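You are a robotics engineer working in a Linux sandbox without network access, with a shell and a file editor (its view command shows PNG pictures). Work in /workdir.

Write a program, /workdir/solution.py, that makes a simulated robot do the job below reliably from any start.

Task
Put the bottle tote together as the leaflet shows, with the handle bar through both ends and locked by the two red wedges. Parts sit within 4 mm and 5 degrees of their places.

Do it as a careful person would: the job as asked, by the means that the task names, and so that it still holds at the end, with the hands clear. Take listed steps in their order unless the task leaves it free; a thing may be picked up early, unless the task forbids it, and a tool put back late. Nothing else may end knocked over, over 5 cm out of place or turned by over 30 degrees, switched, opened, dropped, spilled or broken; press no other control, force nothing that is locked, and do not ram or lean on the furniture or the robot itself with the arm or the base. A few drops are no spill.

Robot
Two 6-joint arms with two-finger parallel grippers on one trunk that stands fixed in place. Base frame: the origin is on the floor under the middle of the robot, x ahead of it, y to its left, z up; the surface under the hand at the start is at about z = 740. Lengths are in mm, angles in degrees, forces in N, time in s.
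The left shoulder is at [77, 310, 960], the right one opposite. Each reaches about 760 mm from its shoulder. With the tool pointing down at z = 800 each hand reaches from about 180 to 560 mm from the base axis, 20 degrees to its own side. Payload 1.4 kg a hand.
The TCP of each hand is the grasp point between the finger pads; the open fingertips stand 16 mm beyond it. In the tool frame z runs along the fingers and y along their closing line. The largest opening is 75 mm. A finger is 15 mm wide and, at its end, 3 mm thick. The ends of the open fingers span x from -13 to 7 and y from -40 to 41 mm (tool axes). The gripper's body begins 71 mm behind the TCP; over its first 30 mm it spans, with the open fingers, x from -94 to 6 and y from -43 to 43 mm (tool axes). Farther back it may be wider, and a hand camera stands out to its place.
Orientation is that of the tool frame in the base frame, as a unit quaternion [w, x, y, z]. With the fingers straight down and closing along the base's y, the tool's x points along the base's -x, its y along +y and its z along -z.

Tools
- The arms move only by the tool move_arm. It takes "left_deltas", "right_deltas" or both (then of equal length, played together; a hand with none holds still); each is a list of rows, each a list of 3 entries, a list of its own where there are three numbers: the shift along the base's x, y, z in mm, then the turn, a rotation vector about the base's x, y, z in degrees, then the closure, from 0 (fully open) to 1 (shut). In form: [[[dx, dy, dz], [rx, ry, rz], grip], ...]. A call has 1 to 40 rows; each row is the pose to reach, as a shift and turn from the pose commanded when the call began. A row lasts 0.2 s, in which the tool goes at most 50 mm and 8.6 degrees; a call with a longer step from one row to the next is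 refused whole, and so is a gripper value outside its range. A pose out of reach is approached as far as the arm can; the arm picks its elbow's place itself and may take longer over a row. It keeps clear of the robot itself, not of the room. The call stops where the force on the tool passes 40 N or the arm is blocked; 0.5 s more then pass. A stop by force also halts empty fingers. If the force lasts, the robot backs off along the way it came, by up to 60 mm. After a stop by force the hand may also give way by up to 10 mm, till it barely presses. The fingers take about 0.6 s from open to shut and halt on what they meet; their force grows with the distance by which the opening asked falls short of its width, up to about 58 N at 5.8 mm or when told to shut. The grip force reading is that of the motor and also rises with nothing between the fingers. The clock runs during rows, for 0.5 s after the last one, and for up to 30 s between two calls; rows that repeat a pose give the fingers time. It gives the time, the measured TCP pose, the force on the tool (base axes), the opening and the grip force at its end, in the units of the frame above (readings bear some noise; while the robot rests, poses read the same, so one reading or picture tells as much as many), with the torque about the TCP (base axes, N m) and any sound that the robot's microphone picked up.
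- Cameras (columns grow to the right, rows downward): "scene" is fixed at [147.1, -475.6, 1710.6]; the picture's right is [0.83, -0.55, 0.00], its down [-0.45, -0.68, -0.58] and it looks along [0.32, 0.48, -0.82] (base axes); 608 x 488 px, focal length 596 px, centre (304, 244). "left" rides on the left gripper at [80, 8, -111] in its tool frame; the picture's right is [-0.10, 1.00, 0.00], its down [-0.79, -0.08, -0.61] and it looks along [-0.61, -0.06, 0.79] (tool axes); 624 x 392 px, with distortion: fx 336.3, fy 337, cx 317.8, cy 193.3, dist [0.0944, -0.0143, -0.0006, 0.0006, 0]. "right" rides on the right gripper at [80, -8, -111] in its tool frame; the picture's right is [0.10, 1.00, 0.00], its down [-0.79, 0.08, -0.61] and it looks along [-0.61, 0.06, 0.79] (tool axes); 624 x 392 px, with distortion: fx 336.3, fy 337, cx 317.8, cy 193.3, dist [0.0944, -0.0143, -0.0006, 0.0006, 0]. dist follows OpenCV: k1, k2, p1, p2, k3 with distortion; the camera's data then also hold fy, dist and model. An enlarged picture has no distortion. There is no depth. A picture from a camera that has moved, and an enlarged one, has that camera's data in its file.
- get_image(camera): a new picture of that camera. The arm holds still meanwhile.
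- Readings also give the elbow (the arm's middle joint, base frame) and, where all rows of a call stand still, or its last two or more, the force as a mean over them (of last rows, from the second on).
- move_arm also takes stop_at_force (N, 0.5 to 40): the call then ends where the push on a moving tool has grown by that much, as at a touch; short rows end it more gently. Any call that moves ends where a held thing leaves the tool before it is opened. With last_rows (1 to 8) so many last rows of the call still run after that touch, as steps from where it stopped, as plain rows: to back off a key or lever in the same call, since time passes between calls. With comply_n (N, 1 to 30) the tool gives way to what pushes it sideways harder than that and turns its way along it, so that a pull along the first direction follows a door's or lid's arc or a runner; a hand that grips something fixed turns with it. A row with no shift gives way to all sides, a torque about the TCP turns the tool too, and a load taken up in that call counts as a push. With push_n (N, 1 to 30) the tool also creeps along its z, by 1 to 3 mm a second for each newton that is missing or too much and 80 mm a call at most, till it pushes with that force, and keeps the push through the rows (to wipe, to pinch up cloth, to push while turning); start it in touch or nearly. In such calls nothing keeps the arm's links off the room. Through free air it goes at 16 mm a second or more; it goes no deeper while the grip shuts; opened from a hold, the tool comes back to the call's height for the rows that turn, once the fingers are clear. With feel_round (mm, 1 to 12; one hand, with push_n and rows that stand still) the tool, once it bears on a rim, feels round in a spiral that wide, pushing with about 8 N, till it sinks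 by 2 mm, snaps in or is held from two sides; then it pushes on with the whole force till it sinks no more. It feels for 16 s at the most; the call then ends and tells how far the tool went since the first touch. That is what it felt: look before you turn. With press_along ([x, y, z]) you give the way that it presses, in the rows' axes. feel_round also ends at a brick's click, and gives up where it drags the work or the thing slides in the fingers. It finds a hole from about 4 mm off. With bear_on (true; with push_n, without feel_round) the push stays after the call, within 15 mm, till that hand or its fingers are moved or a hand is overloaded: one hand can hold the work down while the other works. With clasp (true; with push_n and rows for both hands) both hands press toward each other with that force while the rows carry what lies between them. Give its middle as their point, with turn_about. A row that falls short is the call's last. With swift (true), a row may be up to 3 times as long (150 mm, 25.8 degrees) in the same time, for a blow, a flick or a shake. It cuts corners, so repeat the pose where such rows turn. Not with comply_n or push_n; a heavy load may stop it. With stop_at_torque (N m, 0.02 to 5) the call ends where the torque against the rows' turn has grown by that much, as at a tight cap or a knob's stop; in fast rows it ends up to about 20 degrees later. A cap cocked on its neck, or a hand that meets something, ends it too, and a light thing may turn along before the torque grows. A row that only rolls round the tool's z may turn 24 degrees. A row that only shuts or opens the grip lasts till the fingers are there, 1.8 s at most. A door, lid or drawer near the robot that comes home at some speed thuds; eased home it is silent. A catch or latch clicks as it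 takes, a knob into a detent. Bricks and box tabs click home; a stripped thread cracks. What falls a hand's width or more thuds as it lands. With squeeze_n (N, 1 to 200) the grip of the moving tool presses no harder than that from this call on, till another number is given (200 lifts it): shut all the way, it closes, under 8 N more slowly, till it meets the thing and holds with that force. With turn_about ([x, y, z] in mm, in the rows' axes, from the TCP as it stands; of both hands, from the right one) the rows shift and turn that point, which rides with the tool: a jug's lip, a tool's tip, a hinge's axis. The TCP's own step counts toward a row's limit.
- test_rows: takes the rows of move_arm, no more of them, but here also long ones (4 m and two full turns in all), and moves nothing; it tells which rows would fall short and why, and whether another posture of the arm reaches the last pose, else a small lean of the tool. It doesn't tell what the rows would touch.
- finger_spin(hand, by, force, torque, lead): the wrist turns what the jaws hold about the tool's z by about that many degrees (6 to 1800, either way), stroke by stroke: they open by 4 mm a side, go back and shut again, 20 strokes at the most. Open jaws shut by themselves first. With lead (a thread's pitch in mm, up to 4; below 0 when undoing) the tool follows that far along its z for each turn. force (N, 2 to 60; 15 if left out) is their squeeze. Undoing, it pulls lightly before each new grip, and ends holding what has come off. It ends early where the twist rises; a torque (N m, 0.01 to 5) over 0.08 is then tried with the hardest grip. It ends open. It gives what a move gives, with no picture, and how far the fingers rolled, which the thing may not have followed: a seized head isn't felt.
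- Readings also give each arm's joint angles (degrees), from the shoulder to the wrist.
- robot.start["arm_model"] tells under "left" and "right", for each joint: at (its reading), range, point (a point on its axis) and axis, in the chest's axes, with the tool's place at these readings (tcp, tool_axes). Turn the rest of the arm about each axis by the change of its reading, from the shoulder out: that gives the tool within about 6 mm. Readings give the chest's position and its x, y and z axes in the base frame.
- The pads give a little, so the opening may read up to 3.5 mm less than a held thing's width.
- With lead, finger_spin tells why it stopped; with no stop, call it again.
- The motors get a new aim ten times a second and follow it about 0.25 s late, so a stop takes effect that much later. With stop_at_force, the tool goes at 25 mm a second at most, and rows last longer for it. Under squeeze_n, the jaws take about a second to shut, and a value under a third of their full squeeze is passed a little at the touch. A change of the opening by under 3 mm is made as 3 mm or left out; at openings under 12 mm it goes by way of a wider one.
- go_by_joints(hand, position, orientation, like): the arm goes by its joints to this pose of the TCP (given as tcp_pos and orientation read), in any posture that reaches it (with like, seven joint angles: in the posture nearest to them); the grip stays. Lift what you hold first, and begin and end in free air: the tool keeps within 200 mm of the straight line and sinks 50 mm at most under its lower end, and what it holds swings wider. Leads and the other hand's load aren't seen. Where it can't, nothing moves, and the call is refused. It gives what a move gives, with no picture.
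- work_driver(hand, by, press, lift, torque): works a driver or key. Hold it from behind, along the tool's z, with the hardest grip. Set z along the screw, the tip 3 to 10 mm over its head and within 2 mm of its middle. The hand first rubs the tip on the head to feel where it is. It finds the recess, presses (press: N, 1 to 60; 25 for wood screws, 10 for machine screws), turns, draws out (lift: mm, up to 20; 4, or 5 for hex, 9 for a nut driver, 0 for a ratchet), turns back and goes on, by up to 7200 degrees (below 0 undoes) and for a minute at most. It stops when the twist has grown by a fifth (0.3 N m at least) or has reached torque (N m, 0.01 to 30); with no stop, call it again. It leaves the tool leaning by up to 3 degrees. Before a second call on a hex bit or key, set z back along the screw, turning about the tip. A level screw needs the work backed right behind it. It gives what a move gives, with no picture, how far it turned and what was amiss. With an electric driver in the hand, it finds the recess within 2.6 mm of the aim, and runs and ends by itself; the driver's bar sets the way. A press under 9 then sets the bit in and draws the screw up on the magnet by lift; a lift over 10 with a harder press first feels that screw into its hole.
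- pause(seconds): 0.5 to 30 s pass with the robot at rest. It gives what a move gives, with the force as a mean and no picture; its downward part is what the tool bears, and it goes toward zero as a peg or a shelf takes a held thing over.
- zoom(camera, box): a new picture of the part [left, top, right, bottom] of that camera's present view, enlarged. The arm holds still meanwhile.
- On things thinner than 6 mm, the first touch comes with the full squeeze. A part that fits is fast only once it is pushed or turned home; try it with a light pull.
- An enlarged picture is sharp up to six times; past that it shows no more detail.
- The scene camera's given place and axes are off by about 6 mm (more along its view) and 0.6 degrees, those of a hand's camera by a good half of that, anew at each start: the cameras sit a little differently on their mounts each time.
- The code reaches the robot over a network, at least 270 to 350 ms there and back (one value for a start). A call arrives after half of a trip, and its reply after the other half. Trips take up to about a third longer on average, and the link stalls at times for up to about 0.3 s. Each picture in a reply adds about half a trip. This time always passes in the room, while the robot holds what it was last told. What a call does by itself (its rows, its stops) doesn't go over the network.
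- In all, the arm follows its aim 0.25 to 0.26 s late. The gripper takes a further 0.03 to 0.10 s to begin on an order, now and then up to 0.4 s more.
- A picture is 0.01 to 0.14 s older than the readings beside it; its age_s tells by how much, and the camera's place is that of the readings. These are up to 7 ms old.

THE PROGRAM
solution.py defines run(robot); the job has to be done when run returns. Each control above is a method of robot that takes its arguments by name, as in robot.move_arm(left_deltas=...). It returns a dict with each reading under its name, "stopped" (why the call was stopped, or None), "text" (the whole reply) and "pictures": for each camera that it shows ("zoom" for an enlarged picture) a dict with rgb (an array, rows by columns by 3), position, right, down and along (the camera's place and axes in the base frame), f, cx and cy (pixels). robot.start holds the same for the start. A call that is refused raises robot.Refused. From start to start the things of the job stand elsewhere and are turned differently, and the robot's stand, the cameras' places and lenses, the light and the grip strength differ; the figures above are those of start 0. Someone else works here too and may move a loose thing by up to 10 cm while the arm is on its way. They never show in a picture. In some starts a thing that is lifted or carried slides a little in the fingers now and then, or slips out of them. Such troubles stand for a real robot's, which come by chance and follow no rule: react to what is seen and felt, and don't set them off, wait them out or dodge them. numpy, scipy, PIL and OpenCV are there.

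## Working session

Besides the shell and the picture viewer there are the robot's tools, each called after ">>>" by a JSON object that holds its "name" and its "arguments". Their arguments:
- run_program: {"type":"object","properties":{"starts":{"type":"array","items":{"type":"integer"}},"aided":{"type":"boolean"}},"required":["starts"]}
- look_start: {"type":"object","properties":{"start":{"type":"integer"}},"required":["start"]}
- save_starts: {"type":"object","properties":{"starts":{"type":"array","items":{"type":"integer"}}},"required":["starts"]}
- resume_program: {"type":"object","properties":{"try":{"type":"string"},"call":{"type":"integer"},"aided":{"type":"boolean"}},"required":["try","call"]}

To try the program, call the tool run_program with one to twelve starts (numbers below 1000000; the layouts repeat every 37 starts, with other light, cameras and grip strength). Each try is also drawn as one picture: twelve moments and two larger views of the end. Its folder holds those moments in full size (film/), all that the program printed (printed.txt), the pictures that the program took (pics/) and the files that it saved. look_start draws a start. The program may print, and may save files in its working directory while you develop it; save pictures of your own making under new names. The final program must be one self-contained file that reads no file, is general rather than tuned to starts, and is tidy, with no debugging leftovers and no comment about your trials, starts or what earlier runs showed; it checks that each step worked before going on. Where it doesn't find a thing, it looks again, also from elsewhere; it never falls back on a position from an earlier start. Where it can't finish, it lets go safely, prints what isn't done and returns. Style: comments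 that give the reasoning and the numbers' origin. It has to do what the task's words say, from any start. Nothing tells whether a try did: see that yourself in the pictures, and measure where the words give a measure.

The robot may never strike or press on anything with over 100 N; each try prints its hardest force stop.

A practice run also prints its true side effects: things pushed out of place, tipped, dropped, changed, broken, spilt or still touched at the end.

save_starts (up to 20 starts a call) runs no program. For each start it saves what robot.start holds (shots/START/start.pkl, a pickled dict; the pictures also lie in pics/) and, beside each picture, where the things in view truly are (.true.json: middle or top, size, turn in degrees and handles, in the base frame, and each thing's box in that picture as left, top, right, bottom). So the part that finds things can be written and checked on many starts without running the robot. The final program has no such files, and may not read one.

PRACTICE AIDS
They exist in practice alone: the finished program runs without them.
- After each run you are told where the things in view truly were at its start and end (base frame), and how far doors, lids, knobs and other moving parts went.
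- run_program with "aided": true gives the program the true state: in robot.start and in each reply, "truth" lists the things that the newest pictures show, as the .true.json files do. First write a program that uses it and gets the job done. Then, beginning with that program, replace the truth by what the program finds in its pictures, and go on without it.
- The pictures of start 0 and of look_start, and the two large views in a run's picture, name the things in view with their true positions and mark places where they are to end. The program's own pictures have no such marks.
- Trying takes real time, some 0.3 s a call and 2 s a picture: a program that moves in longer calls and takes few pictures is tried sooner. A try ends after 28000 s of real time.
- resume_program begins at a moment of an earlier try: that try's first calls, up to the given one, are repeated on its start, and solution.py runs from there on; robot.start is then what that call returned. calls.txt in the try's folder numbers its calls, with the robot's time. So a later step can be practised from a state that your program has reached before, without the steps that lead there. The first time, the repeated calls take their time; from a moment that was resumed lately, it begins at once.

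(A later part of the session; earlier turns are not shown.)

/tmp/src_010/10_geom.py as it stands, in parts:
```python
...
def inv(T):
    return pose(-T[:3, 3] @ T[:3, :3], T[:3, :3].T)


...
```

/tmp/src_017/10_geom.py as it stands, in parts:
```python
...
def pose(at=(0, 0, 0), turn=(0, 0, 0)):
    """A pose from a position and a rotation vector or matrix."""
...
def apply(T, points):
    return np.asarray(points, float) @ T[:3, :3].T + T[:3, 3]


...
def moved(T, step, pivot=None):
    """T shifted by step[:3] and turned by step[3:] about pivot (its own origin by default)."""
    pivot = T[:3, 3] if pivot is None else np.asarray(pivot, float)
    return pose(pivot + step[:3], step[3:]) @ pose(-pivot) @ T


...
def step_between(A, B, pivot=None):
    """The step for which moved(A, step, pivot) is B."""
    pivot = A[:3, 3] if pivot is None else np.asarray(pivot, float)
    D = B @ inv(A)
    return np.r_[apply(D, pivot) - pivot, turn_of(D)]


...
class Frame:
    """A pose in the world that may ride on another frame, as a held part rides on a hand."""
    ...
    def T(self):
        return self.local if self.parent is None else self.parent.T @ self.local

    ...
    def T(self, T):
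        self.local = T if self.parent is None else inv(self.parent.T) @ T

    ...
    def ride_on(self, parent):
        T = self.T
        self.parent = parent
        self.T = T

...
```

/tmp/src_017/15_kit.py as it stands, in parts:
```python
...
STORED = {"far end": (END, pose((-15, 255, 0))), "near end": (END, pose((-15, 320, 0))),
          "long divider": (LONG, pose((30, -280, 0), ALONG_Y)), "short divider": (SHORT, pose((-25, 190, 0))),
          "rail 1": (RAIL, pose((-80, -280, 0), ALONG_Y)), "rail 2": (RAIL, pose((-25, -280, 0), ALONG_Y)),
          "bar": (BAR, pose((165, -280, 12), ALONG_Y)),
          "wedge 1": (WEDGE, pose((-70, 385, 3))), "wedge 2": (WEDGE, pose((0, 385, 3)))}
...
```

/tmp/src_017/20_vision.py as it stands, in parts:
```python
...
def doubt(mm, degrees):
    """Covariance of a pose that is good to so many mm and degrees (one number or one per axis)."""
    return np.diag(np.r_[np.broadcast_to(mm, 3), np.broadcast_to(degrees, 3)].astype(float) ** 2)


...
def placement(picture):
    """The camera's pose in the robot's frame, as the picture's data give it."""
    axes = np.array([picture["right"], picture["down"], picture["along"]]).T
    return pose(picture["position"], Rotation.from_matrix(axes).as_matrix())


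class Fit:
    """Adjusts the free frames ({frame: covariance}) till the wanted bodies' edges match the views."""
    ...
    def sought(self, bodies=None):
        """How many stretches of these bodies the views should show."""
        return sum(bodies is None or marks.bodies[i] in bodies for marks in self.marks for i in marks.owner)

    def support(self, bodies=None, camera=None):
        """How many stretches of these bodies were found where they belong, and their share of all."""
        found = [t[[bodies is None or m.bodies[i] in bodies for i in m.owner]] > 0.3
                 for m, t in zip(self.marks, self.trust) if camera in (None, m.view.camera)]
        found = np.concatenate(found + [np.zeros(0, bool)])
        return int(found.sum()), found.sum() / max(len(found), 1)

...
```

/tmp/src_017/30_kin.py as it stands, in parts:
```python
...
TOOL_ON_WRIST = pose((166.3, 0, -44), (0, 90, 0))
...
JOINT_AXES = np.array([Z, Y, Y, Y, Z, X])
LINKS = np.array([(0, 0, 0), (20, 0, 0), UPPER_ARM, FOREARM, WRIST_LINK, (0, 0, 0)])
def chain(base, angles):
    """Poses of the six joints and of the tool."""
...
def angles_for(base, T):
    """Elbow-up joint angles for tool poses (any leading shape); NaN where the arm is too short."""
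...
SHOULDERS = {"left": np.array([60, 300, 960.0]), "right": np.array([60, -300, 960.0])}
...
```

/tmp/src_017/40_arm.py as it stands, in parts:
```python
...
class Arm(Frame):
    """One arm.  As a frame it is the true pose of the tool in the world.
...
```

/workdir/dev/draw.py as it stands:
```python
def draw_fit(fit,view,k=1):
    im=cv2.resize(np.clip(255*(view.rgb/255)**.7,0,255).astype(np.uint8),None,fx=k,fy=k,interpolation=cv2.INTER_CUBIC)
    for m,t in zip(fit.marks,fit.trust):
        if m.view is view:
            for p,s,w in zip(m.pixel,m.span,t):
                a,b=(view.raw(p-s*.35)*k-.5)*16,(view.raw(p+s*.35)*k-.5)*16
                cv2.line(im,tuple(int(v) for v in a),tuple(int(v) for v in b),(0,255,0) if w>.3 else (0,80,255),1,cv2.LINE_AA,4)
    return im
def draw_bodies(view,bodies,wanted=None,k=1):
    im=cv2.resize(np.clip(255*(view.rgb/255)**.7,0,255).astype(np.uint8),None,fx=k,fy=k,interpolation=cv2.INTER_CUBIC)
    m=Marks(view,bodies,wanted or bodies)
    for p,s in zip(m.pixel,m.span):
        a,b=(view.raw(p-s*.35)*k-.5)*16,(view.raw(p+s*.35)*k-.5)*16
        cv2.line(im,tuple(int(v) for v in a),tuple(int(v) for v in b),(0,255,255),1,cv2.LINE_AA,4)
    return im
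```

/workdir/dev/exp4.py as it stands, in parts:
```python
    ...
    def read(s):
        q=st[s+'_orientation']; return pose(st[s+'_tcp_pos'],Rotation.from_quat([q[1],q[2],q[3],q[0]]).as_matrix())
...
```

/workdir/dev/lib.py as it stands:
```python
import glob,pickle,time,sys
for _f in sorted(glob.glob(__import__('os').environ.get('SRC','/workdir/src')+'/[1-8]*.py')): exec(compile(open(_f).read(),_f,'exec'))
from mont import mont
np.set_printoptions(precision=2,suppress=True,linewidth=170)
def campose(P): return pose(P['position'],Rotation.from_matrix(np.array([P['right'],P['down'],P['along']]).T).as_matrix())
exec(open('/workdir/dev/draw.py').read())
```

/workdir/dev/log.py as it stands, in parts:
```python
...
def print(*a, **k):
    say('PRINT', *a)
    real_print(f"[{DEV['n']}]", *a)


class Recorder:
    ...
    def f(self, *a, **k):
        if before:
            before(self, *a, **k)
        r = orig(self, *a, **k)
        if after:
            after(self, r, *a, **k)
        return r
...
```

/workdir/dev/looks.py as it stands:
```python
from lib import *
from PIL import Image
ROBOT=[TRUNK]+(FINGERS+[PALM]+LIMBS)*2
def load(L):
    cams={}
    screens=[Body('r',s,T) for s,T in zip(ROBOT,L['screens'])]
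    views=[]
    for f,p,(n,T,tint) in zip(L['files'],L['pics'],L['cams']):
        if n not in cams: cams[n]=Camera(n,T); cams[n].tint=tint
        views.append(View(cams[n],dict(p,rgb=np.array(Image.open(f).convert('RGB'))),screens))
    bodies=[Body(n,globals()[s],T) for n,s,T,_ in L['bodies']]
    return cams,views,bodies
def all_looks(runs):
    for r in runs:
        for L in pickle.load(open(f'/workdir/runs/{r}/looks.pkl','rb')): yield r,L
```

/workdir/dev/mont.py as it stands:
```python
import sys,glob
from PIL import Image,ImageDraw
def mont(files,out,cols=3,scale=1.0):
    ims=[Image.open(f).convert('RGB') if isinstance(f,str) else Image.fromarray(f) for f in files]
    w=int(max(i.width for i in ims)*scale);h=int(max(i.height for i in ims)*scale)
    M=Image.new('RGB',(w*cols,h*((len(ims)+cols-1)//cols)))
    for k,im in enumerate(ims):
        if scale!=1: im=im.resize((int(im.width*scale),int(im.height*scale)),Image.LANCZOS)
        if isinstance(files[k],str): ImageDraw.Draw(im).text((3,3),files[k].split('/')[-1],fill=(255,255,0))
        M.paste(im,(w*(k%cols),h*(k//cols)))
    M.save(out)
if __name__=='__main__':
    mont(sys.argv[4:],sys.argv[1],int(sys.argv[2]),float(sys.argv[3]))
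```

```bash
cd /workdir && cat > dev/t27.py <<'E'
"""True camera poses for every look, by repeated wide searches."""
from looks import *
for run_ in sys.argv[1:]:
    log=pickle.load(open(f'runs/{run_}/log.pkl','rb')); out=[]
    start=log[0][2]
    def reading(r,side):
        w,x,y,z=r[side+'_orientation']; return pose(r[side+'_tcp_pos'],Rotation.from_quat([x,y,z,w]).as_matrix())
    last={}
    for _,L in all_looks([run_]):
        if L['k']>560: break
        cams,views,bodies=load(L)
        held={b[0]:b[3] for b in L['bodies']}
        steady=[b for b in bodies if held[b.name] is None and b.name not in L['sought']]
        moves=[r for n,kw,r in log[:L['k']+1] if 'left_tcp_pos' in r]
        for side in SHOULDERS:
            if side not in cams: continue
            q=angles_for(SHOULDERS[side],reading(moves[-1],side))
            if side in last and np.abs(q-last[side]).max()<1.5: continue
            last[side]=q
            hist=np.array([angles_for(SHOULDERS[side],reading(r,side)) for r in moves[-12:]])
            cam=cams[side]; vs=[v for v in views if v.camera is cam][:1]
            hand=Frame(cam.T@inv(inv(reading(start,side))@placement(start['pictures'][side])),pivot=(0,0,-100)); cam.ride_on(hand)
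            T0=hand.T; best=None
            for t,(mm,deg) in enumerate([(1.5,.4),(4,1),(4,1),(7,1.6),(7,1.6),(10,2.2),(10,2.2),(7,1.6)]):
                hand.T=T0
                Fit(vs,bodies,{hand:doubt(mm,deg)},steady); f=Fit(vs,bodies,{hand:doubt(5,1.5)},steady,search=False)
                c,s=f.support()
                if t==0: first=(c,s)
                if best is None or c>best[0]: best=(c,s,cam.T,f.cover,hand.T)
                if s>.8 or f.sought()<40: break
            ld=next(((b.name,inv(T0)@b.T) for b in bodies if held[b.name]==side),None)
            out.append(dict(k=L['k'],side=side,q=q,hist=hist,cam=best[2],cnt=best[0],share=best[1],cover=best[3],first=first,off=step_between(T0,best[4],apply(T0,(0,0,-100))),stand=L['trunk'],load=ld,
                            mount=inv(reading(start,side))@placement(start['pictures'][side])))
            o=out[-1]
            if best[0]>1.15*first[0]+5: print(run_,L['k'],side,'first %d/%.2f best %d/%.2f'%(*first,*best[:2]),o['off'].round(1),q.round(),flush=True)
    pickle.dump(out,open(f'runs/{run_}/cams.pkl','wb'))
E
export SRC=/workdir/dev/src_017 OMP_NUM_THREADS=1 OPENBLAS_NUM_THREADS=1; (python3 dev/t27.py 017_start{1,4,13,15,18,3} > /tmp/a.txt 2>&1 &) ; timeout 560 python3 dev/t27.py 017_start{17,10,6,9,7}; sleep 10; cat /tmp/a.txt
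```

```text
017_start17 95 right first 12/0.07 best 28/0.15 [ -1.2  -1.9 -12.3  -4.3  -0.4  -3.3] [  4.  37. -15.  64.  -2. -87.]
017_start17 106 right first 14/0.08 best 34/0.20 [ 7.1 -3.9 -4.  -3.8  1.4 -2.4] [ 48.  32. -14.  66.  -4.  -3.]
017_start17 124 right first 13/0.15 best 34/0.30 [ -4.7   6.8 -25.5  -2.2  -5.   -2.2] [ 36.  56. -48.  75.   3. -54.]
017_start17 140 left first 16/0.11 best 27/0.18 [ -3.8   1.7 -16.4  -0.2  -0.9   0.1] [-44.  29.  -4.  33.  27. -35.]
017_start17 144 left first 13/0.09 best 26/0.15 [ -1.9  -0.2 -18.    0.6   2.6   0.4] [-44.  29.  -0.  29.  26. -35.]
017_start17 148 left first 19/0.12 best 29/0.18 [ -7.2   0.  -23.1   0.7   2.3   0.4] [-44.  30.   1.  27.  26. -34.]
017_start17 156 left first 8/0.07 best 20/0.19 [  1.7   3.  -10.3   0.9   0.6   1.9] [-44.  33.   5.  20.  26. -34.]
017_start17 160 left first 10/0.13 best 24/0.29 [  7.9  -7.  -15.   -1.    0.4  -1. ] [-44.  35.   7.  15.  26. -35.]
017_start17 167 left first 10/0.06 best 24/0.21 [17.8 -2.1  9.1  1.3 -1.2 -0.4] [-48.  26.  11.  23.  28. -38.]
017_start17 188 left first 13/0.07 best 25/0.14 [ 0.9 -4.4 -2.  -0.  -1.7 -1.2] [-41.  -8.  21.  34.   8. -87.]
017_start17 467 left first 5/0.07 best 14/0.16 [-4.4  0.6 -8.1 -0.1  0.9 -0.9] [-10.  50. -32.  60. -49.  77.]
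017_start17 467 right first 9/0.07 best 19/0.13 [ 0.8 -2.  -2.5 -1.2  1.4 -1.4] [ 46.   7.  26.  10. -22.  60.]
017_start17 472 left first 4/0.07 best 11/0.17 [-6.4 -5.5 -3.9  0.7  1.2 -0.2] [-11.  51. -30.  57. -48.  76.]
017_start17 478 left first 6/0.13 best 12/0.18 [-4.7  0.9 -4.6  2.4  0.2 -4.1] [-11.  51. -29.  55. -48.  76.]
017_start10 115 right first 6/0.04 best 20/0.12 [  2.1 -11.7  12.2   0.9  -1.7  -2.6] [  8.  41. -23.  70.  -1. -85.]
017_start10 128 right first 26/0.14 best 42/0.20 [ 7.1 -6.1 -1.8 -0.5 -3.7 -1.8] [ 54.  32. -12.  62. -11.   1.]
017_start10 149 right first 21/0.16 best 46/0.28 [ -3.7   7.2 -30.9  -2.   -2.2  -2.4] [ 41.  61. -57.  78.  -5. -52.]
017_start10 167 right first 2/0.01 best 9/0.05 [-1.2  2.5  2.5  1.4  1.2 -0.2] [-1. 16. 20. 40. 61. 55.]
017_start10 182 left first 5/0.05 best 18/0.17 [ -7.7  -4.9 -15.9  -0.1   0.9  -0.6] [-31.  41. -14.  38.  14. -31.]
017_start10 192 left first 15/0.14 best 24/0.21 [ -0.9  -0.9 -21.1   1.8  -0.4   2.3] [-31.  44. -10.  31.  14. -31.]
017_start10 214 left first 6/0.06 best 24/0.19 [ 1.3 -3.5 -8.9 -0.1  2.  -0.2] [-35.   3.  31.  13.  14. -56.]
017_start10 246 left first 6/0.04 best 14/0.12 [-1.1 -5.7  2.4 -1.1 -0.6  0.9] [ -8.  13. -11.  68. -26.  -1.]
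017_start10 288 left first 9/0.04 best 17/0.09 [ 8.6  0.7 -1.1  1.2 -0.9  0.8] [-31. -20.  18.  65.  -5.   5.]
017_start10 379 left first 13/0.18 best 29/0.37 [ 7.1  0.3 -0.9  0.7  2.  -0.5] [ 29.  10.  57. -33. -25.  13.]
017_start10 404 left first 8/0.20 best 16/0.36 [-2.   0.7 -4.6 -1.   0.8  0.6] [-49.  31.  -7.  17.  40. -34.]
017_start10 443 left first 14/0.14 best 23/0.22 [-1.4  3.  -8.9  1.   0.1 -0.6] [-22.  12.   9.  31.  13. -20.]
017_start10 450 left first 4/0.06 best 11/0.12 [ -9.    5.8 -12.8   1.6  -0.3   0.1] [-25.   4.   8.  41.  15. -22.]
017_start6 33 left first 15/0.25 best 34/0.51 [ 20.1  -7.5 -11.7   0.7   0.4   0.7] [-13. -11.  77. -44.  11.  -4.]
017_start6 106 right first 13/0.07 best 22/0.11 [ -2.5  -6.6 -11.2  -0.5  -0.7   0.2] [  2.  47. -32.  80.  -0. -86.]
017_start6 119 right first 14/0.08 best 38/0.17 [  7.9 -19.3  -7.3  -1.1   1.3   0.8] [ 47.  29.  -8.  66. -10.  -2.]
017_start6 142 right first 17/0.17 best 41/0.32 [ -2.7   5.4 -24.1  -2.6  -2.4  -2.4] [ 36.  58. -51.  81.  -5. -53.]
017_start6 167 left first 15/0.10 best 25/0.17 [ -0.3  -8.  -10.    0.2   2.1  -0.3] [-43.  30.  -5.  35.  24. -34.]
017_start6 171 left first 15/0.10 best 25/0.18 [  3.2   5.7 -23.    1.4   1.6   1. ] [-43.  31.  -3.  31.  24. -34.]
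017_start6 188 left first 10/0.15 best 22/0.28 [-5.3 -5.3 -7.4  0.2  0.5 -0.1] [-43.  37.   5.  17.  25. -34.]
017_start6 194 left first 15/0.09 best 24/0.16 [ 4.3 -0.5 -0.5  0.1 -0.2 -0.5] [-47.  27.   9.  25.  26. -38.]
017_start6 210 left first 3/0.02 best 18/0.11 [ -2.9 -13.6  -2.9  -2.1   0.6  -2. ] [-60.  12.   4.  51.  35. -51.]
017_start6 324 left first 5/0.02 best 12/0.04 [18.9  1.7 13.8 -1.  -4.4  0.7] [-64.  30.  -0.  44.  52.  91.]
017_start6 391 right first 6/0.04 best 13/0.10 [ 3.   6.7 -0.2  1.1 -1.7  0.5] [-16.   8.  19.  47.  65.  36.]
017_start9 91 right first 7/0.07 best 17/0.16 [ 0.9 -4.9 -0.8 -2.1  0.9 -0.7] [ 14.  15.   5.  43.  41. -13.]
017_start9 129 right first 14/0.08 best 38/0.17 [-10.1  -3.2   3.7  -2.6   0.   -3.5] [43. 22.  2. 47. -7. -9.]
017_start9 134 right first 20/0.11 best 50/0.24 [ 2.2 -5.2 -4.9 -1.2  2.   0.9] [ 34.  39. -12.  41.  -3. -17.]
017_start9 139 right first 13/0.11 best 39/0.44 [  0.5   5.9 -20.4  -0.4  -2.9  -1.7] [ 30.  55. -39.  63.   8. -60.]
017_start9 178 left first 18/0.12 best 27/0.16 [ -0.9  -3.2 -15.6  -0.8   2.1  -1. ] [-38.  41. -22.  42.  24. -30.]
017_start9 178 right first 2/0.01 best 9/0.06 [ 1.5  0.8  2.7  1.7 -1.  -0.7] [-14.  21.  63. -44.  73.  57.]
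017_start9 183 left first 16/0.11 best 27/0.15 [ -2.3  -1.5 -17.4   1.    2.7   0.3] [-38.  41. -19.  37.  24. -29.]
017_start9 188 left first 14/0.09 best 23/0.12 [-11.8  -7.1 -16.   -1.    4.2  -1.3] [-38.  42. -17.  35.  24. -29.]
017_start9 193 left first 15/0.11 best 23/0.21 [11.8  0.1 -3.4  2.7  1.6 -0.1] [-38.  43. -14.  30.  24. -29.]
017_start9 203 left first 14/0.15 best 30/0.32 [-10.3   1.7  -7.    0.9   0.2   0.9] [-38.  47. -11.  24.  24. -29.]
017_start9 210 left first 10/0.06 best 21/0.13 [10.9 -1.7 -2.1 -0.4  0.4  0.6] [-41.  37.  -5.  30.  26. -32.]
017_start9 226 left first 10/0.07 best 18/0.11 [ 2.9 15.4  3.9  2.1  1.6  1.6] [-37.  21. -21.  61.   9. -58.]
017_start7 35 left first 19/0.27 best 37/0.41 [15.   1.7 -7.4  1.6  2.  -5.4] [-14.  -3.  77. -51.  13.  -5.]
017_start7 116 right first 7/0.04 best 22/0.13 [11.1 -2.5 -5.3 -2.  -4.4 -4.2] [  3.  39. -18.  67.  -1. -83.]
017_start7 148 right first 12/0.12 best 28/0.30 [ 4.1 -6.  -8.4  0.9 -1.5 -0.8] [ 38.  56. -50.  79.  -3. -49.]
017_start7 164 left first 12/0.08 best 19/0.11 [ -0.3 -10.5 -19.2  -0.6   1.4   1.6] [-43.  31.  -7.  37.  27. -36.]
017_start7 168 left first 14/0.09 best 26/0.15 [ -3.1   1.3 -24.6   0.8   1.8  -0.3] [-43.  32.  -4.  32.  27. -35.]
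017_start7 185 left first 12/0.13 best 36/0.33 [-6.7  4.9 -6.7  0.4  1.3 -0.1] [-43.  38.   4.  18.  27. -36.]
017_start7 191 left first 12/0.07 best 21/0.14 [11.1 -5.1  5.3  1.8 -2.1 -1.7] [-47.  28.   9.  25.  28. -39.]
017_start7 206 left first 10/0.08 best 17/0.14 [ -5.9 -15.4   1.5  -4.   -0.1  -0.6] [ -8.  15.  -6.  59. -36. -27.]
017_start7 360 right first 6/0.09 best 15/0.22 [-8.4  0.7 -6.7  0.6  0.4 -1.7] [-12.  10.   3.  66.  58. -42.]
017_start7 373 left first 7/0.15 best 18/0.38 [-1.2 -0.6 -7.1 -1.   0.6 -0.3] [-55.  39. -12.   7.  50. -28.]
017_start7 396 right first 4/0.09 best 13/0.27 [-1.8  1.8 -7.2 -0.7  1.2  0.6] [ 34.  -3.  20.  17.  21. -11.]
017_start7 404 left first 12/0.22 best 22/0.27 [-0.4  3.4 -8.5  1.6  2.2  0.7] [-29.  19.  -4.  41.  19. -24.]
017_start7 408 left first 13/0.14 best 22/0.23 [ 1.7  4.3 -9.1  0.9 -0.4 -0. ] [-29.  19.   1.  36.  19. -24.]
017_start7 414 left first 9/0.13 best 19/0.19 [ -6.9   8.  -15.8   1.6   1.1  -0.2] [-32.  11.  -0.  45.  20. -26.]
017_start1 30 left first 17/0.19 best 46/0.41 [ 16.    3.3 -10.2   0.9   0.9  -3.9] [-14. -13.  71. -26.  14.  -5.]
017_start1 42 left first 6/0.15 best 14/0.27 [ 1.2  1.7 -4.6  1.7  4.4 -0.2] [-57.  41.  -6.  12.  48. -35.]
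017_start1 47 left first 4/0.08 best 20/0.28 [ -2.2   2.5 -12.1   0.4   3.2   1.8] [-57.  42.  -4.   8.  48. -36.]
017_start1 57 left first 6/0.10 best 21/0.26 [ 2.3 -0.6 -9.4 -0.3  5.2  0.9] [-57.  43.  -3.   6.  48. -36.]
017_start1 103 right first 12/0.06 best 31/0.15 [13.6 -3.5 -3.1 -1.8 -0.9 -2.6] [  2.  43. -25.  74.   2. -89.]
017_start1 116 right first 11/0.06 best 31/0.15 [  7.  -12.4  -5.   -2.4   1.1  -0.6] [ 46.  30. -11.  66.  -4.  -6.]
017_start1 142 right first 17/0.17 best 38/0.33 [ -4.2   5.  -21.9  -2.1  -3.3  -1.7] [ 35.  57. -50.  80.   3. -57.]
017_start1 158 left first 14/0.10 best 24/0.16 [ -4.5   0.5 -10.1  -0.1   1.1  -0.8] [-44.  30.  -5.  34.  28. -35.]
017_start1 163 left first 12/0.08 best 24/0.14 [ -2.1   0.  -16.9   0.8   2.5  -0. ] [-44.  30.  -2.  30.  28. -34.]
017_start1 186 left first 11/0.12 best 23/0.26 [-7.4  5.6 -4.7 -0.5  1.2 -0.5] [-44.  37.   6.  16.  28. -35.]
017_start1 215 right first 0/0.00 best 55/0.42 [  9.6  14.3 -10.1   4.8  -3.5   1.4] [-29.  50. -20.  71.  19.  58.]
017_start4 43 left first 7/0.17 best 20/0.33 [-5.4 -0.  -9.7  0.4  1.5 -0.5] [-56.  40.  -5.  12.  46. -36.]
017_start4 43 right first 1/0.01 best 8/0.06 [ 5.   9.2  6.5  2.4 -1.6 -1.7] [-13.  40.  -3.  65.  62.  37.]
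017_start4 48 left first 3/0.06 best 15/0.19 [ -2.7   0.2 -14.5  -0.1   2.8  -0.1] [-56.  41.  -3.   8.  45. -36.]
017_start4 60 left first 4/0.06 best 17/0.21 [-4.7 -1.3 -5.4  1.4  1.3 -0.3] [-56.  43.  -4.   7.  46. -36.]
017_start4 67 left first 2/0.03 best 14/0.16 [  7.2   8.2 -12.7  -0.7   3.1   2.1] [-61.  35.   2.  15.  49. -42.]
017_start4 106 right first 9/0.05 best 30/0.17 [-21.1  -1.6  -7.5  -2.9   0.7   4.5] [  1.  45. -29.  77.  -1. -85.]
017_start4 119 right first 8/0.05 best 27/0.14 [-12.6  -3.9   6.   -3.9   3.4   3. ] [  1.  38. -18.  68.   0. -85.]
017_start4 132 left first 14/0.12 best 23/0.21 [-4.  -9.6  1.3 -1.6 -1.5  2.1] [-32. -25.  49.  24.  -5.   7.]
017_start4 132 right first 20/0.11 best 32/0.15 [ 7.7 -9.4  0.6  0.2 -2.7 -1.4] [ 46.  30. -11.  68.  -7.   0.]
017_start4 155 left first 14/0.09 best 24/0.15 [ 1.2 -3.   1.1 -0.3 -1.5  0.3] [ 10.  25.  14.  55. -62. -38.]
017_start4 204 right first 17/0.15 best 46/0.40 [ -1.8   5.4 -23.7   0.5  -2.8   0.4] [ 32.  50. -34.  69.   6. -54.]
017_start4 220 left first 13/0.08 best 23/0.14 [-1.  -4.2 -9.9  0.3  2.5 -0.2] [-44.  31.  -6.  35.  27. -36.]
017_start4 225 left first 16/0.10 best 27/0.15 [ -2.1  -0.8 -17.8   0.8   3.3   0.9] [-44.  31.  -2.  31.  26. -35.]
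017_start4 240 left first 11/0.09 best 21/0.19 [  2.7  -2.1 -11.6   1.1   0.5   1.5] [-44.  34.   3.  22.  27. -35.]
017_start4 245 left first 12/0.14 best 22/0.28 [-3.7 -0.5 -8.2  0.3  0.9  0.4] [-44.  37.   6.  17.  26. -35.]
017_start4 252 left first 10/0.06 best 18/0.14 [12.7 -5.7  8.6  0.9 -3.1 -0.1] [-48.  27.  10.  24.  29. -39.]
017_start4 416 left first 13/0.05 best 20/0.08 [-1.8 10.1  4.9 -1.2 -0.8  2.2] [-69.  26.  -9.  62.  54.  83.]
017_start4 530 right first 12/0.09 best 19/0.14 [-6.5  4.1  5.9  1.1  0.4 -1.1] [ 51.  -7.  47. -13. -11. -57.]
017_start4 541 left first 9/0.23 best 16/0.33 [ 0.1  8.4 -4.9  2.2  0.2 -0.2] [-29.  18.  -4.  42.  18. -22.]
017_start4 546 left first 4/0.05 best 19/0.19 [-4.7  5.9 -5.6 -0.4  1.8  1.1] [-29.  18.   1.  36.  18. -22.]
017_start4 553 left first 6/0.09 best 16/0.16 [ -8.9   1.5 -17.7   1.4  -0.8  -0.6] [-33.  10.   1.  44.  21. -25.]
017_start13 43 right first 9/0.05 best 23/0.10 [-11.4  17.7   1.8   3.   -0.3   1.4] [ 1. 30. 16. 25. 64. 31.]
017_start13 81 right first 11/0.08 best 21/0.16 [ 4.6  0.9 10.4  0.8 -1.8  0.4] [ 68.   0.  60. -36. -31. -81.]
017_start13 117 left first 9/0.06 best 16/0.12 [-5.3  6.   1.2 -1.8  0.2  1.6] [ 10. -15.  44.  40. -39.  21.]
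017_start13 117 right first 10/0.07 best 24/0.11 [  7.6 -11.   -9.1  -2.4  -1.3  -2.6] [ 62.  30. -10.  47. -19.  13.]
017_start13 161 left first 12/0.08 best 28/0.18 [ -1.3   6.8 -13.4   0.1   1.9  -0.1] [-33.  19.  12.  27.  23. -23.]
017_start13 166 left first 13/0.09 best 27/0.17 [ -1.8   8.6 -19.8   1.7   2.8   1.6] [-34.  18.  19.  17.  25. -22.]
017_start13 172 left first 12/0.09 best 23/0.14 [ -4.6   3.9 -26.9   0.6   1.9  -0.4] [-35.  18.  24.   9.  27. -22.]
017_start13 188 left first 14/0.18 best 24/0.29 [-6.3  5.6 -7.2 -0.5  0.7 -1.5] [-35.  26.  30.  -6.  27. -22.]
017_start13 195 left first 7/0.04 best 19/0.12 [  1.7  -5.2 -13.4   0.3   2.4   0. ] [-39.  13.  36.   3.  30. -25.]
017_start13 211 right first 11/0.07 best 26/0.16 [0.1 4.1 2.8 1.9 0.4 3.2] [ 10.  21.  65. -72.  50.  85.]
017_start13 351 right first 12/0.10 best 34/0.24 [  4.6   9.4 -24.5   1.2  -3.6   2.5] [  5.  38.  -9.  60.  18. 102.]
017_start13 361 left first 10/0.06 best 18/0.12 [-6.4 -0.2 -4.4  1.7 -0.4  0.3] [  5.  22.  -0.  64. -54. -95.]
017_start13 390 right first 4/0.05 best 12/0.15 [-8.3  2.3 -4.6 -0.1  1.   0.6] [ 22.  49. -31.  45.  43. -54.]
017_start15 101 right first 14/0.08 best 45/0.23 [  6.    5.8 -34.5  -2.2   4.    2.3] [  1.  45. -29.  77.   3. -90.]
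017_start15 114 right first 20/0.10 best 35/0.24 [16.   0.1 -2.2 -0.4  0.   0.8] [45. 29. -9. 67. -3. -6.]
017_start15 152 left first 14/0.09 best 22/0.14 [ -5.3  -7.5 -13.7  -0.4   0.6  -0.4] [-44.  30.  -4.  34.  26. -38.]
017_start15 157 left first 14/0.09 best 31/0.17 [ -4.6  -1.1 -15.7  -0.3   3.6  -0.7] [-43.  30.  -1.  30.  25. -38.]
017_start15 178 left first 13/0.14 best 26/0.27 [-7.8  3.  -2.2  0.   2.3 -0.2] [-43.  36.   7.  16.  25. -38.]
017_start15 185 left first 13/0.08 best 21/0.17 [13.8 -8.4  6.2  1.4 -3.  -2.1] [-47.  26.  11.  23.  27. -41.]
017_start15 202 left first 10/0.13 best 17/0.22 [-10.7   5.7  -2.5   0.2  -1.5  -1.8] [ -9.  51. -34.  63. -50.  74.]
017_start15 207 left first 5/0.08 best 15/0.23 [-6.5 -2.5 -6.1 -0.3  3.2  0.4] [ -9.  53. -33.  60. -50.  74.]
017_start15 212 left first 6/0.13 best 12/0.23 [-11.7   0.7  -2.8   0.8   0.   -1.3] [ -9.  53. -31.  58. -50.  74.]
017_start15 217 left first 3/0.07 best 9/0.20 [-12.7  -1.8   2.4  -0.4  -0.2  -0.8] [ -9.  53. -30.  56. -50.  74.]
017_start15 256 right first 5/0.06 best 16/0.16 [-9.2 -6.9 -4.8 -0.5 -0.1  0.7] [ -4.  29.  52. -42.  -1. -88.]
017_start18 32 left first 10/0.17 best 17/0.25 [-2.3  0.1 -7.6  1.3  0.   0.6] [ 28.   8.  64. -51. -27.  10.]
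017_start18 44 right first 9/0.08 best 23/0.16 [ 8.4 -5.6 -7.3 -3.8  1.5 -2.8] [  7.   1.  19.  41.  34. -42.]
017_start18 85 right first 5/0.05 best 13/0.10 [-4.8  7.4 -8.5 -0.4  2.5  3.1] [ 55.   4.  39.  -8. -12.  11.]
```

```bash
cd /workdir && pkill -f t27.py; python3 - <<'E'
s=open('dev/looks.py').read()
s=s.replace("    views=[]\n","    views=[]; files=list(L['files'])\n    for i in range(len(files)-1):\n        if L['cams'][i][0]==L['cams'][i+1][0]: files[i],files[i+1]=files[i+1],files[i]\n").replace("zip(L['files'],","zip(files,")
open('dev/looks.py','w').write(s)
E
export SRC=/workdir/dev/src_017 OMP_NUM_THREADS=1 OPENBLAS_NUM_THREADS=1; (python3 dev/t27.py 017_start{1,4,13,15,18,3} > /tmp/a.txt 2>&1 &) ; timeout 540 python3 dev/t27.py 017_start{17,10,6,9,7,11} > /tmp/b.txt 2>&1; sleep 20; cat /tmp/a.txt /tmp/b.txt | wc -l;  cat /tmp/a.txt /tmp/b.txt | head -40; ls runs/017*/cams.pkl | wc -l
```

```text
0
12
```

```bash
cd /workdir && python3 - <<'E'
import pickle,glob,numpy as np
np.set_printoptions(precision=1,suppress=True,linewidth=170)
for f in sorted(glob.glob('runs/017*/cams.pkl')):
    D=pickle.load(open(f,'rb'))
    low=[o for o in D if o['share']<.6 and o['cnt']/max(o['share'],.01)>60]
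    print(f,len(D),len(low))
    for o in low[:5]: print('   ',o['k'],o['side'],'first %d/%.2f'%o['first'],o['cnt'],round(o['share'],2),o['off'],o['q'].round())
E
```

```text
runs/017_start1/cams.pkl 69 2
    79 right first 59/0.53 67 0.57 [ 2.1 -1.  -5.8  0.  -0.7  0.1] [ 39.  10.  61. -47.   7.  96.]
    116 right first 100/0.56 101 0.56 [-0.1  0.  -0.5 -0.  -0.1 -0. ] [ 46.  30. -11.  66.  -4.  -6.]
runs/017_start10/cams.pkl 87 1
    128 right first 110/0.58 110 0.58 [ 0.2  0.1 -0.3 -0.   0.  -0. ] [ 54.  32. -12.  62. -11.   1.]
runs/017_start11/cams.pkl 82 1
    195 right first 161/0.55 161 0.55 [-0.   0.1  0.4 -0.1 -0.4 -0.1] [ 37.   1.  60.  -4. -36.  50.]
runs/017_start13/cams.pkl 79 4
    309 right first 62/0.53 63 0.54 [-0.  -0.5 -0.3  0.2 -0.   0. ] [ 63.  56. -36.  72. -42. -13.]
    313 left first 105/0.59 105 0.59 [ 0.2  0.  -0.1 -0.   0.   0. ] [-44.  26. -15.  66.  14.  98.]
    317 right first 58/0.49 58 0.49 [-0.1 -0.2 -0.1  0.  -0.  -0. ] [  8.  39. -25.  72.  36.  81.]
    345 left first 100/0.58 100 0.58 [ 0.1 -0.1  0.2  0.  -0.  -0. ] [-30.  34. -27.  70.  -8.  99.]
runs/017_start15/cams.pkl 49 4
    14 right first 171/0.53 171 0.53 [-0.1  0.1  0.1 -0.   0.  -0. ] [-17.   5.  17.  61.  32. -30.]
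    16 right first 110/0.50 110 0.5 [-0.1 -0.1 -0.2 -0.  -0.   0. ] [ 27.   1.  59.  -3. -34. -99.]
    189 left first 119/0.50 121 0.5 [ 1.5  1.  -3.1  0.8 -0.6 -0.2] [-66.  46.   2.  11.  41. -49.]
    256 right first 45/0.56 45 0.56 [ 0.2 -0.2  0.3 -0.   0.1  0.1] [ -4.  29.  52. -42.  -1. -88.]
runs/017_start17/cams.pkl 61 0
runs/017_start18/cams.pkl 55 1
    6 left first 111/0.58 112 0.58 [-0.1 -0.2 -0.3 -0.  -0.1  0.1] [ 55.   9.  51.   5. -61. -70.]
runs/017_start3/cams.pkl 90 1
    7 left first 91/0.54 91 0.54 [-0.1 -0.4 -0.6  0.1 -0.1  0. ] [-20. -16.  49.  16.  -7. -69.]
runs/017_start4/cams.pkl 90 1
    132 right first 104/0.57 105 0.57 [ 0.3  0.1 -0.4 -0.  -0.   0. ] [ 46.  30. -11.  68.  -7.   0.]
runs/017_start6/cams.pkl 80 1
    119 right first 108/0.58 108 0.58 [ 0.3  0.  -0.1 -0.   0.  -0. ] [ 47.  29.  -8.  66. -10.  -2.]
runs/017_start7/cams.pkl 83 0
runs/017_start9/cams.pkl 58 3
    17 right first 97/0.45 97 0.45 [-0.  -0.  -0.4  0.  -0.1 -0. ] [-28.  13.  47.  -9.  42.  66.]
    159 right first 143/0.57 143 0.57 [-0.1  0.1 -0.3 -0.  -0.1 -0. ] [ 53.  22.   1.  46. -24.  93.]
    178 right first 89/0.58 89 0.58 [-0.2 -0.3 -0.6  0.1 -0.1  0. ] [-14.  21.  63. -44.  73.  57.]
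```

```bash
cd /workdir && python3 - <<'E'
import pickle,glob,numpy as np
np.set_printoptions(precision=1,suppress=True,linewidth=170)
for f in sorted(glob.glob('runs/017*/cams.pkl')):
    D=pickle.load(open(f,'rb'))
    big=[o for o in D if o['cnt']>=40 and (np.linalg.norm(o['off'][:3])>3.5)]
    print(f,len(D),len(big))
    for o in big[:4]: print('   ',o['k'],o['side'],'first %d/%.2f'%o['first'],o['cnt'],round(o['share'],2),o['off'],o['q'].round(),np.sqrt(np.diag(o['cover'])))
E
```

```text
runs/017_start1/cams.pkl 69 4
    47 left first 39/0.80 42 0.88 [ 1.   0.2 -5.5 -0.2  0.1  0. ] [-57.  42.  -4.   8.  48. -36.] [2.3 2.5 0.8 0.1 0.2 0.4]
    57 left first 51/0.85 51 0.85 [ 0.5 -0.2 -4.  -0.2 -0.7 -0.1] [-57.  43.  -3.   6.  48. -36.] [1.1 1.4 0.6 0.1 0.1 0.3]
    79 right first 59/0.53 67 0.57 [ 2.1 -1.  -5.8  0.  -0.7  0.1] [ 39.  10.  61. -47.   7.  96.] [0.5 1.7 1.2 0.3 0.2 0.2]
    317 right first 52/0.46 56 0.62 [-0.1 -0.2 -6.5  0.4 -1.1  0.3] [ 8. 30. 52. 21. 77. 91.] [1.4 0.6 2.1 0.3 0.5 0.2]
runs/017_start10/cams.pkl 87 2
    314 right first 93/0.82 93 0.82 [-3.6 -0.3  1.  -0.2 -0.4 -0.4] [ 42.  40. -23.  53.  20. -48.] [0.3 0.3 0.3 0.1 0.1 0.1]
    379 left first 69/1.00 69 1.0 [ 2.9 -0.8  2.4 -0.7  0.4  0. ] [ 29.  10.  57. -33. -25.  13.] [0.8 0.3 0.3 0.1 0.1 0.1]
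runs/017_start11/cams.pkl 82 0
runs/017_start13/cams.pkl 79 2
    199 left first 114/0.97 114 0.97 [-0.7  1.3 -3.5  1.  -0.4 -0.1] [-50.  61. -38.  38. -22.  36.] [0.4 1.4 0.3 0.2 0.1 0.2]
    335 left first 77/0.62 77 0.62 [ 2.7  2.2 -4.6  0.4 -0.6 -0.3] [-66.  50.   8. -28.  72.  29.] [0.5 0.5 0.5 0.1 0.1 0.2]
runs/017_start15/cams.pkl 49 2
    189 left first 119/0.50 121 0.5 [ 1.5  1.  -3.1  0.8 -0.6 -0.2] [-66.  46.   2.  11.  41. -49.] [0.3 0.4 0.3 0.  0.1 0.1]
    237 right first 194/0.97 194 0.97 [-3.7  1.7 -0.9  0.   0.   0.3] [ -7.  70. -62.  85.  33. -92.] [0.3 0.3 0.2 0.1 0.1 0.1]
runs/017_start17/cams.pkl 61 1
    183 right first 76/0.86 76 0.86 [-2.4 -5.1 -2.2 -0.9  0.4 -0.2] [ 28.  61. -58.  61.  34. -56.] [0.5 0.4 0.4 0.1 0.1 0.1]
runs/017_start18/cams.pkl 55 1
    113 right first 84/0.65 85 0.66 [ 3.   1.7 -0.5  0.1  0.2  0.4] [ -12.   74.  -57.   88.   49. -107.] [0.4 0.3 0.3 0.1 0.1 0.1]
runs/017_start3/cams.pkl 90 0
runs/017_start4/cams.pkl 90 3
    48 left first 40/0.77 51 0.86 [ 4.8 -3.2 -5.1 -0.1 -0.7  0.1] [-56.  41.  -3.   8.  45. -36.] [2.1 2.1 0.7 0.1 0.1 0.3]
    345 right first 155/0.90 155 0.9 [ 0.5  0.5  4.2 -0.2 -0.1  0.1] [ -6.  25.  15.  58.  29. -93.] [0.3 0.5 0.3 0.1 0.1 0.1]
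    517 left first 121/0.98 121 0.98 [ 2.3  2.6  1.  -1.1 -0.2 -0.3] [ 20.  -6.  52.   6. -13.  15.] [0.4 0.5 0.4 0.1 0.1 0.1]
runs/017_start6/cams.pkl 80 0
runs/017_start7/cams.pkl 83 0
runs/017_start9/cams.pkl 58 0
```

```bash
cd /workdir && cat > dev/t28.py <<'E'
from lib import *
from scipy.optimize import least_squares
GIVE=np.array([0.8,0.8,0.9,5.5,5.5,5.5])
def torque(P,pt,upto=6): return np.array([np.cross(pt-P[j][:3,3],Z)@(P[j][:3,:3]@JOINT_AXES[j]) if j<upto else 0 for j in range(6)])/1000
def feats(o):
    P=chain(np.zeros(3),o['q'])
    own=torque(P,apply(P[-1],(-30,0,-110)))*8+torque(P,apply(P[3],(60,0,20)),4)*4+torque(P,apply(P[2],(150,0,50)),3)*10+torque(P,apply(P[1],(0,0,150)),2)*14
    load=np.zeros(6)
    if o['load']:
        s=STORED[o['load'][0]][0]; load=torque(P,apply(P[-1]@o['load'][1],s.filling.mean(0)))*s.weight
    d=np.zeros(6)
    for a,b in zip(o['hist'],o['hist'][1:]):
        if np.isfinite(a).all() and np.isfinite(b).all(): d+=(np.sign(b-a)-d)*(1-np.exp(-np.abs(b-a)/.4))
    return own,load,d
def fastchain(base,Q):
    T=np.tile(pose(base),(len(Q),1,1))
    for j in range(6):
        L=np.tile(np.eye(4),(len(Q),1,1)); L[:,:3,3]=LINKS[j]; L[:,:3,:3]=Rotation.from_rotvec(JOINT_AXES[j]*Q[:,j:j+1],degrees=True).as_matrix(); T=T@L
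    return T@TOOL_ON_WRIST
def datasets():
    for f in sorted(glob.glob('runs/017*/cams.pkl')):
        for side in SHOULDERS:
            D=[o for o in pickle.load(open(f,'rb')) if o['side']==side and o['cnt']>=40 and o['share']>.55 and np.isfinite(o['q']).all()]
            if len(D)>20: yield f,side,D
MODELS={'const':[], 'own':['own'],'load':['load'],'sign':['sign'],'dir':['dir'],'gain':['gain'],'sin':['sin'],'sin2':['sin2'],'own+gain':['own','gain'],'sin+own':['sin','own']}
if __name__=='__main__':
  tot={m:[] for m in MODELS}; par={m:[] for m in MODELS}
  for f,side,D in datasets():
    F=np.array([feats(o) for o in D]); Q=np.array([o['q'] for o in D]); C=np.array([o['cam'] for o in D]); stand=D[-1]['stand']
    W=np.array([np.linalg.cholesky(inv(2*o['cover']+doubt(.7,.15))).T for o in D])
    own,load,d=F[:,0],F[:,1],F[:,2]
    B={'own':[own*np.array([1,.1,.1,1,1,1])],'load':[load*GIVE],'sign':[np.tanh((own+load)/.1)],'dir':[d],'gain':[(Q-Q.mean(0))/57],'sin':[np.sin(np.radians(Q)),np.cos(np.radians(Q))],
       'sin2':[np.sin(np.radians(2*Q)),np.cos(np.radians(2*Q))]}
    for model,keys in MODELS.items():
        basis=np.array([b for k in keys for b in B[k]]).reshape(-1,len(D),6)
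        def res(x,show=False):
            q=Q+x[:6]+(basis*x[15:].reshape(-1,1,6)).sum(0)
            T=stand@fastchain(SHOULDERS[side]+x[6:9],q); E=C@inv(T@moved(D[0]['mount'],x[9:15])); p=(T@np.array([0,0,-100,1.]))
            s=np.c_[((E@p[...,None])[...,0]-p)[:,:3],Rotation.from_matrix(E[:,:3,:3]).as_rotvec(degrees=True)]
            if show: return s
            return np.r_[(W@s[...,None]).ravel(),x[:15]/Arm.SPREAD[:15],x[15:]/2]
        r=least_squares(res,np.zeros(15+6*len(basis)),loss='soft_l1'); tot[model].append(r.cost/len(D)); par[model].append(r.x)
    print(f[5:16],side,len(D),' '.join('%s %.1f'%(m,tot[m][-1]) for m in MODELS),flush=True)
  for m in MODELS: print(m,'%.2f'%np.mean(tot[m]),'mean',np.mean(par[m],0)[15:],'sd',np.std(par[m],0)[15:])
  print(np.mean(par['const'],0),np.std(par['const'],0))
E
OMP_NUM_THREADS=1 timeout 550 python3 dev/t28.py
```

```text
017_start1/ left 31 const 3.2 own 2.6 load 3.1 sign 3.1 dir 3.0 gain 2.6 sin 2.4 sin2 2.3 own+gain 2.3 sin+own 2.3
017_start1/ right 31 const 2.9 own 2.5 load 2.8 sign 2.6 dir 2.7 gain 2.4 sin 2.3 sin2 2.3 own+gain 2.3 sin+own 2.2
017_start10 left 24 const 2.7 own 2.0 load 2.5 sign 2.3 dir 2.2 gain 1.8 sin 1.7 sin2 1.7 own+gain 1.7 sin+own 1.6
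017_start10 right 43 const 2.1 own 1.7 load 1.9 sign 1.8 dir 1.8 gain 1.8 sin 1.7 sin2 1.6 own+gain 1.6 sin+own 1.5
017_start11 left 22 const 3.2 own 2.5 load 3.0 sign 3.0 dir 2.6 gain 2.5 sin 2.3 sin2 2.3 own+gain 2.4 sin+own 2.2
017_start11 right 39 const 2.1 own 1.7 load 1.9 sign 1.9 dir 1.9 gain 1.8 sin 1.6 sin2 1.6 own+gain 1.6 sin+own 1.5
017_start13 left 35 const 2.2 own 2.0 load 2.1 sign 2.2 dir 2.1 gain 2.0 sin 1.9 sin2 1.9 own+gain 1.9 sin+own 1.8
017_start13 right 28 const 3.5 own 2.7 load 3.0 sign 3.2 dir 3.2 gain 2.8 sin 2.3 sin2 2.4 own+gain 2.5 sin+own 2.1
017_start17 left 21 const 2.0 own 1.9 load 1.7 sign 1.9 dir 1.8 gain 1.6 sin 1.3 sin2 1.3 own+gain 1.5 sin+own 1.2
017_start17 right 28 const 2.8 own 2.4 load 2.5 sign 2.6 dir 2.6 gain 2.3 sin 2.0 sin2 2.1 own+gain 2.2 sin+own 1.9
017_start18 left 32 const 2.3 own 2.1 load 2.2 sign 2.3 dir 2.0 gain 2.0 sin 1.9 sin2 1.9 own+gain 2.0 sin+own 1.9
017_start3/ left 32 const 2.6 own 2.0 load 2.4 sign 2.3 dir 2.3 gain 2.2 sin 1.9 sin2 2.0 own+gain 1.9 sin+own 1.7
017_start3/ right 38 const 2.2 own 2.0 load 2.1 sign 2.2 dir 2.0 gain 2.0 sin 2.0 sin2 2.0 own+gain 1.9 sin+own 1.9
017_start4/ left 28 const 3.1 own 2.2 load 2.9 sign 2.8 dir 2.8 gain 2.3 sin 2.0 sin2 2.0 own+gain 2.1 sin+own 1.8
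017_start4/ right 45 const 2.5 own 2.0 load 2.2 sign 2.2 dir 2.1 gain 2.1 sin 2.1 sin2 2.1 own+gain 1.9 sin+own 1.9
017_start6/ left 23 const 2.0 own 1.5 load 1.8 sign 1.8 dir 1.8 gain 1.4 sin 1.2 sin2 1.3 own+gain 1.3 sin+own 1.1
017_start6/ right 40 const 1.5 own 1.4 load 1.4 sign 1.4 dir 1.2 gain 1.3 sin 1.2 sin2 1.2 own+gain 1.3 sin+own 1.2
017_start7/ left 24 const 2.0 own 1.5 load 1.9 sign 1.9 dir 1.8 gain 1.6 sin 1.3 sin2 1.4 own+gain 1.4 sin+own 1.2
017_start7/ right 40 const 2.2 own 1.5 load 1.9 sign 1.9 dir 1.8 gain 1.5 sin 1.4 sin2 1.6 own+gain 1.4 sin+own 1.2
017_start9/ right 29 const 2.0 own 1.9 load 1.9 sign 1.8 dir 1.7 gain 1.9 sin 1.7 sin2 1.6 own+gain 1.8 sin+own 1.6
const 2.46 mean [] sd []
own 2.00 mean [-0.   -0.52 -0.95 -0.52  0.01 -0.12] sd [0.   0.15 0.67 0.18 0.55 1.13]
load 2.27 mean [-0.   -0.29 -0.45 -0.52 -0.24  0.09] sd [0.   0.6  0.94 0.63 0.62 1.06]
sign 2.25 mean [ 0.   -0.24  0.07 -0.35  0.   -0.09] sd [0.   0.14 0.3  0.2  0.15 0.2 ]
dir 2.16 mean [-0.09  0.01  0.03  0.02  0.01 -0.07] sd [0.02 0.05 0.04 0.05 0.06 0.07]
gain 2.00 mean [ 0.04  0.08 -0.36 -0.5   0.07 -0.04] sd [0.12 0.19 0.14 0.23 0.22 0.08]
sin 1.81 mean [-0.02  0.12 -0.3  -0.12  0.04 -0.07  0.07 -0.06 -0.01  0.65 -0.27 -0.04] sd [0.17 0.2  0.19 0.34 0.29 0.12 0.5  0.46 0.47 0.31 0.37 0.14]
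sin2 1.84 mean [ 0.    0.1  -0.11  0.09  0.   -0.1   0.01 -0.07 -0.01  0.26 -0.08 -0.03] sd [0.12 0.14 0.11 0.18 0.19 0.12 0.15 0.14 0.18 0.14 0.12 0.08]
own+gain 1.85 mean [ 0.   -0.51 -0.77 -0.39 -0.06 -0.04  0.03 -0.12 -0.21 -0.23  0.05 -0.03] sd [0.   0.73 0.82 0.27 0.83 1.2  0.12 0.52 0.15 0.22 0.24 0.08]
sin+own 1.70 mean [-0.05 -0.21 -0.15  0.05 -0.02 -0.07  0.04  0.06 -0.02  0.39 -0.25 -0.04  0.   -0.61 -0.51 -0.36  0.07  0.26] sd [0.17 0.66 0.18 0.36 0.39 0.14 0.51 0.46 0.51 0.37 0.34 0.16 0.   0.83 0.46 0.25 0.88 1.73]
[-0.03  0.23 -0.11 -0.21 -0.23 -0.72  1.18 -2.72 -0.05  0.59 -0.04 -0.57 -0.01  0.01 -0.01] [0.59 0.15 0.41 2.43 1.28 2.6  9.76 4.05 2.53 3.19 1.96 4.29 0.25 0.23 0.06]
```

```bash
cd /workdir && cat > dev/t29.py <<'E'
from t28 import *
def runfilter(side,D,flex,spread,rest,keepd=200,show=False):
    x=np.zeros(21); S=np.r_[spread,[rest[0]]*3,[rest[1]]*3]; P=np.diag(S**2); out=[]; last=None
    for o in D:
        own,load,d=feats(o); q=o['q']+flex*((own+load)*np.array([0,-.052,-.095,-.52,-.3,-.3])+d*np.array([-.09,0,0,0,0,0]))
        if last is not None:
            k=np.ones(21); k[15:]=np.exp(-np.linalg.norm((q-last)*Arm.LEVERS)/keepd); x=x*k; P=P*np.outer(k,k)+np.diag((1-k*k)*S**2)
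        last=q
        def cam(e): return o['stand']@chain(SHOULDERS[side]+e[6:9],q+e[:6])[-1]@pose(e[15:18],e[18:])@moved(o['mount'],e[9:15])
        c=cam(x); p=apply(c@inv(o['mount']),(0,0,-100))
        H=np.array([step_between(c,cam(x+.01*e),p) for e in np.eye(21)]).T/.01
        y=step_between(c,o['cam'],p); V=H@P@H.T+o['cover']; K=P@H.T@inv(V); x=x+K@y; P=P-K@H@P
        out.append((o['k'],np.linalg.norm(y[:3]),np.linalg.norm(y[3:]),y@inv(V)@y,np.linalg.slogdet(V)[1]))
    return np.array(out)
data=[(f,side,[o for o in pickle.load(open(f,'rb')) if o['side']==side and o['cnt']>=25 and o['share']>.45 and np.isfinite(o['q']).all()]) for f in sorted(glob.glob('runs/017*/cams.pkl')) for side in SHOULDERS]
base=Arm.SPREAD[:15]
for name,flex,sp,rest in (('now',0,base,(1.6,.4)),('flex',1,base,(1.6,.4)),('flex small rest',1,base,(1,.25)),('flex tiny rest',1,base,(.7,.18))):
    R=[runfilter(side,D,flex,sp,rest) for f,side,D in data]; A=np.vstack([r[5:] for r in R])
    print(name,'mm pct',np.percentile(A[:,1],(50,90,99,100)),'deg',np.percentile(A[:,2],(50,90,99,100)),'maha',np.percentile(A[:,3],(50,90,99,100)),'nll %.2f'%np.mean(A[:,3]+A[:,4]))
    if name in('now','flex'):
        for (f,side,D),r in zip(data,R):
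            for row in r[5:]:
                if row[1]>8: print('    ',f[5:16],side,row)
E
OMP_NUM_THREADS=1 timeout 550 python3 dev/t29.py
```

```text
now mm pct [1.22 2.95 5.67 8.95] deg [0.26 0.66 1.02 1.39] maha [ 1.68  5.18 12.96 29.58] nll -2.26
     017_start17 right [183.     8.95   0.58  29.58  -1.07]
flex mm pct [0.99 2.75 5.45 8.17] deg [0.23 0.59 0.91 1.2 ] maha [ 1.22  4.15  9.36 20.98] nll -2.89
     017_start17 right [183.     8.17   0.37  20.98  -1.07]
flex small rest mm pct [1.01 2.75 5.38 8.15] deg [0.24 0.6  0.91 1.26] maha [ 2.49  8.97 20.28 51.22] nll -5.14
flex tiny rest mm pct [1.05 2.77 5.57 8.12] deg [0.25 0.61 0.93 1.29] maha [ 4.09 15.72 33.39 98.3 ] nll -5.13
```

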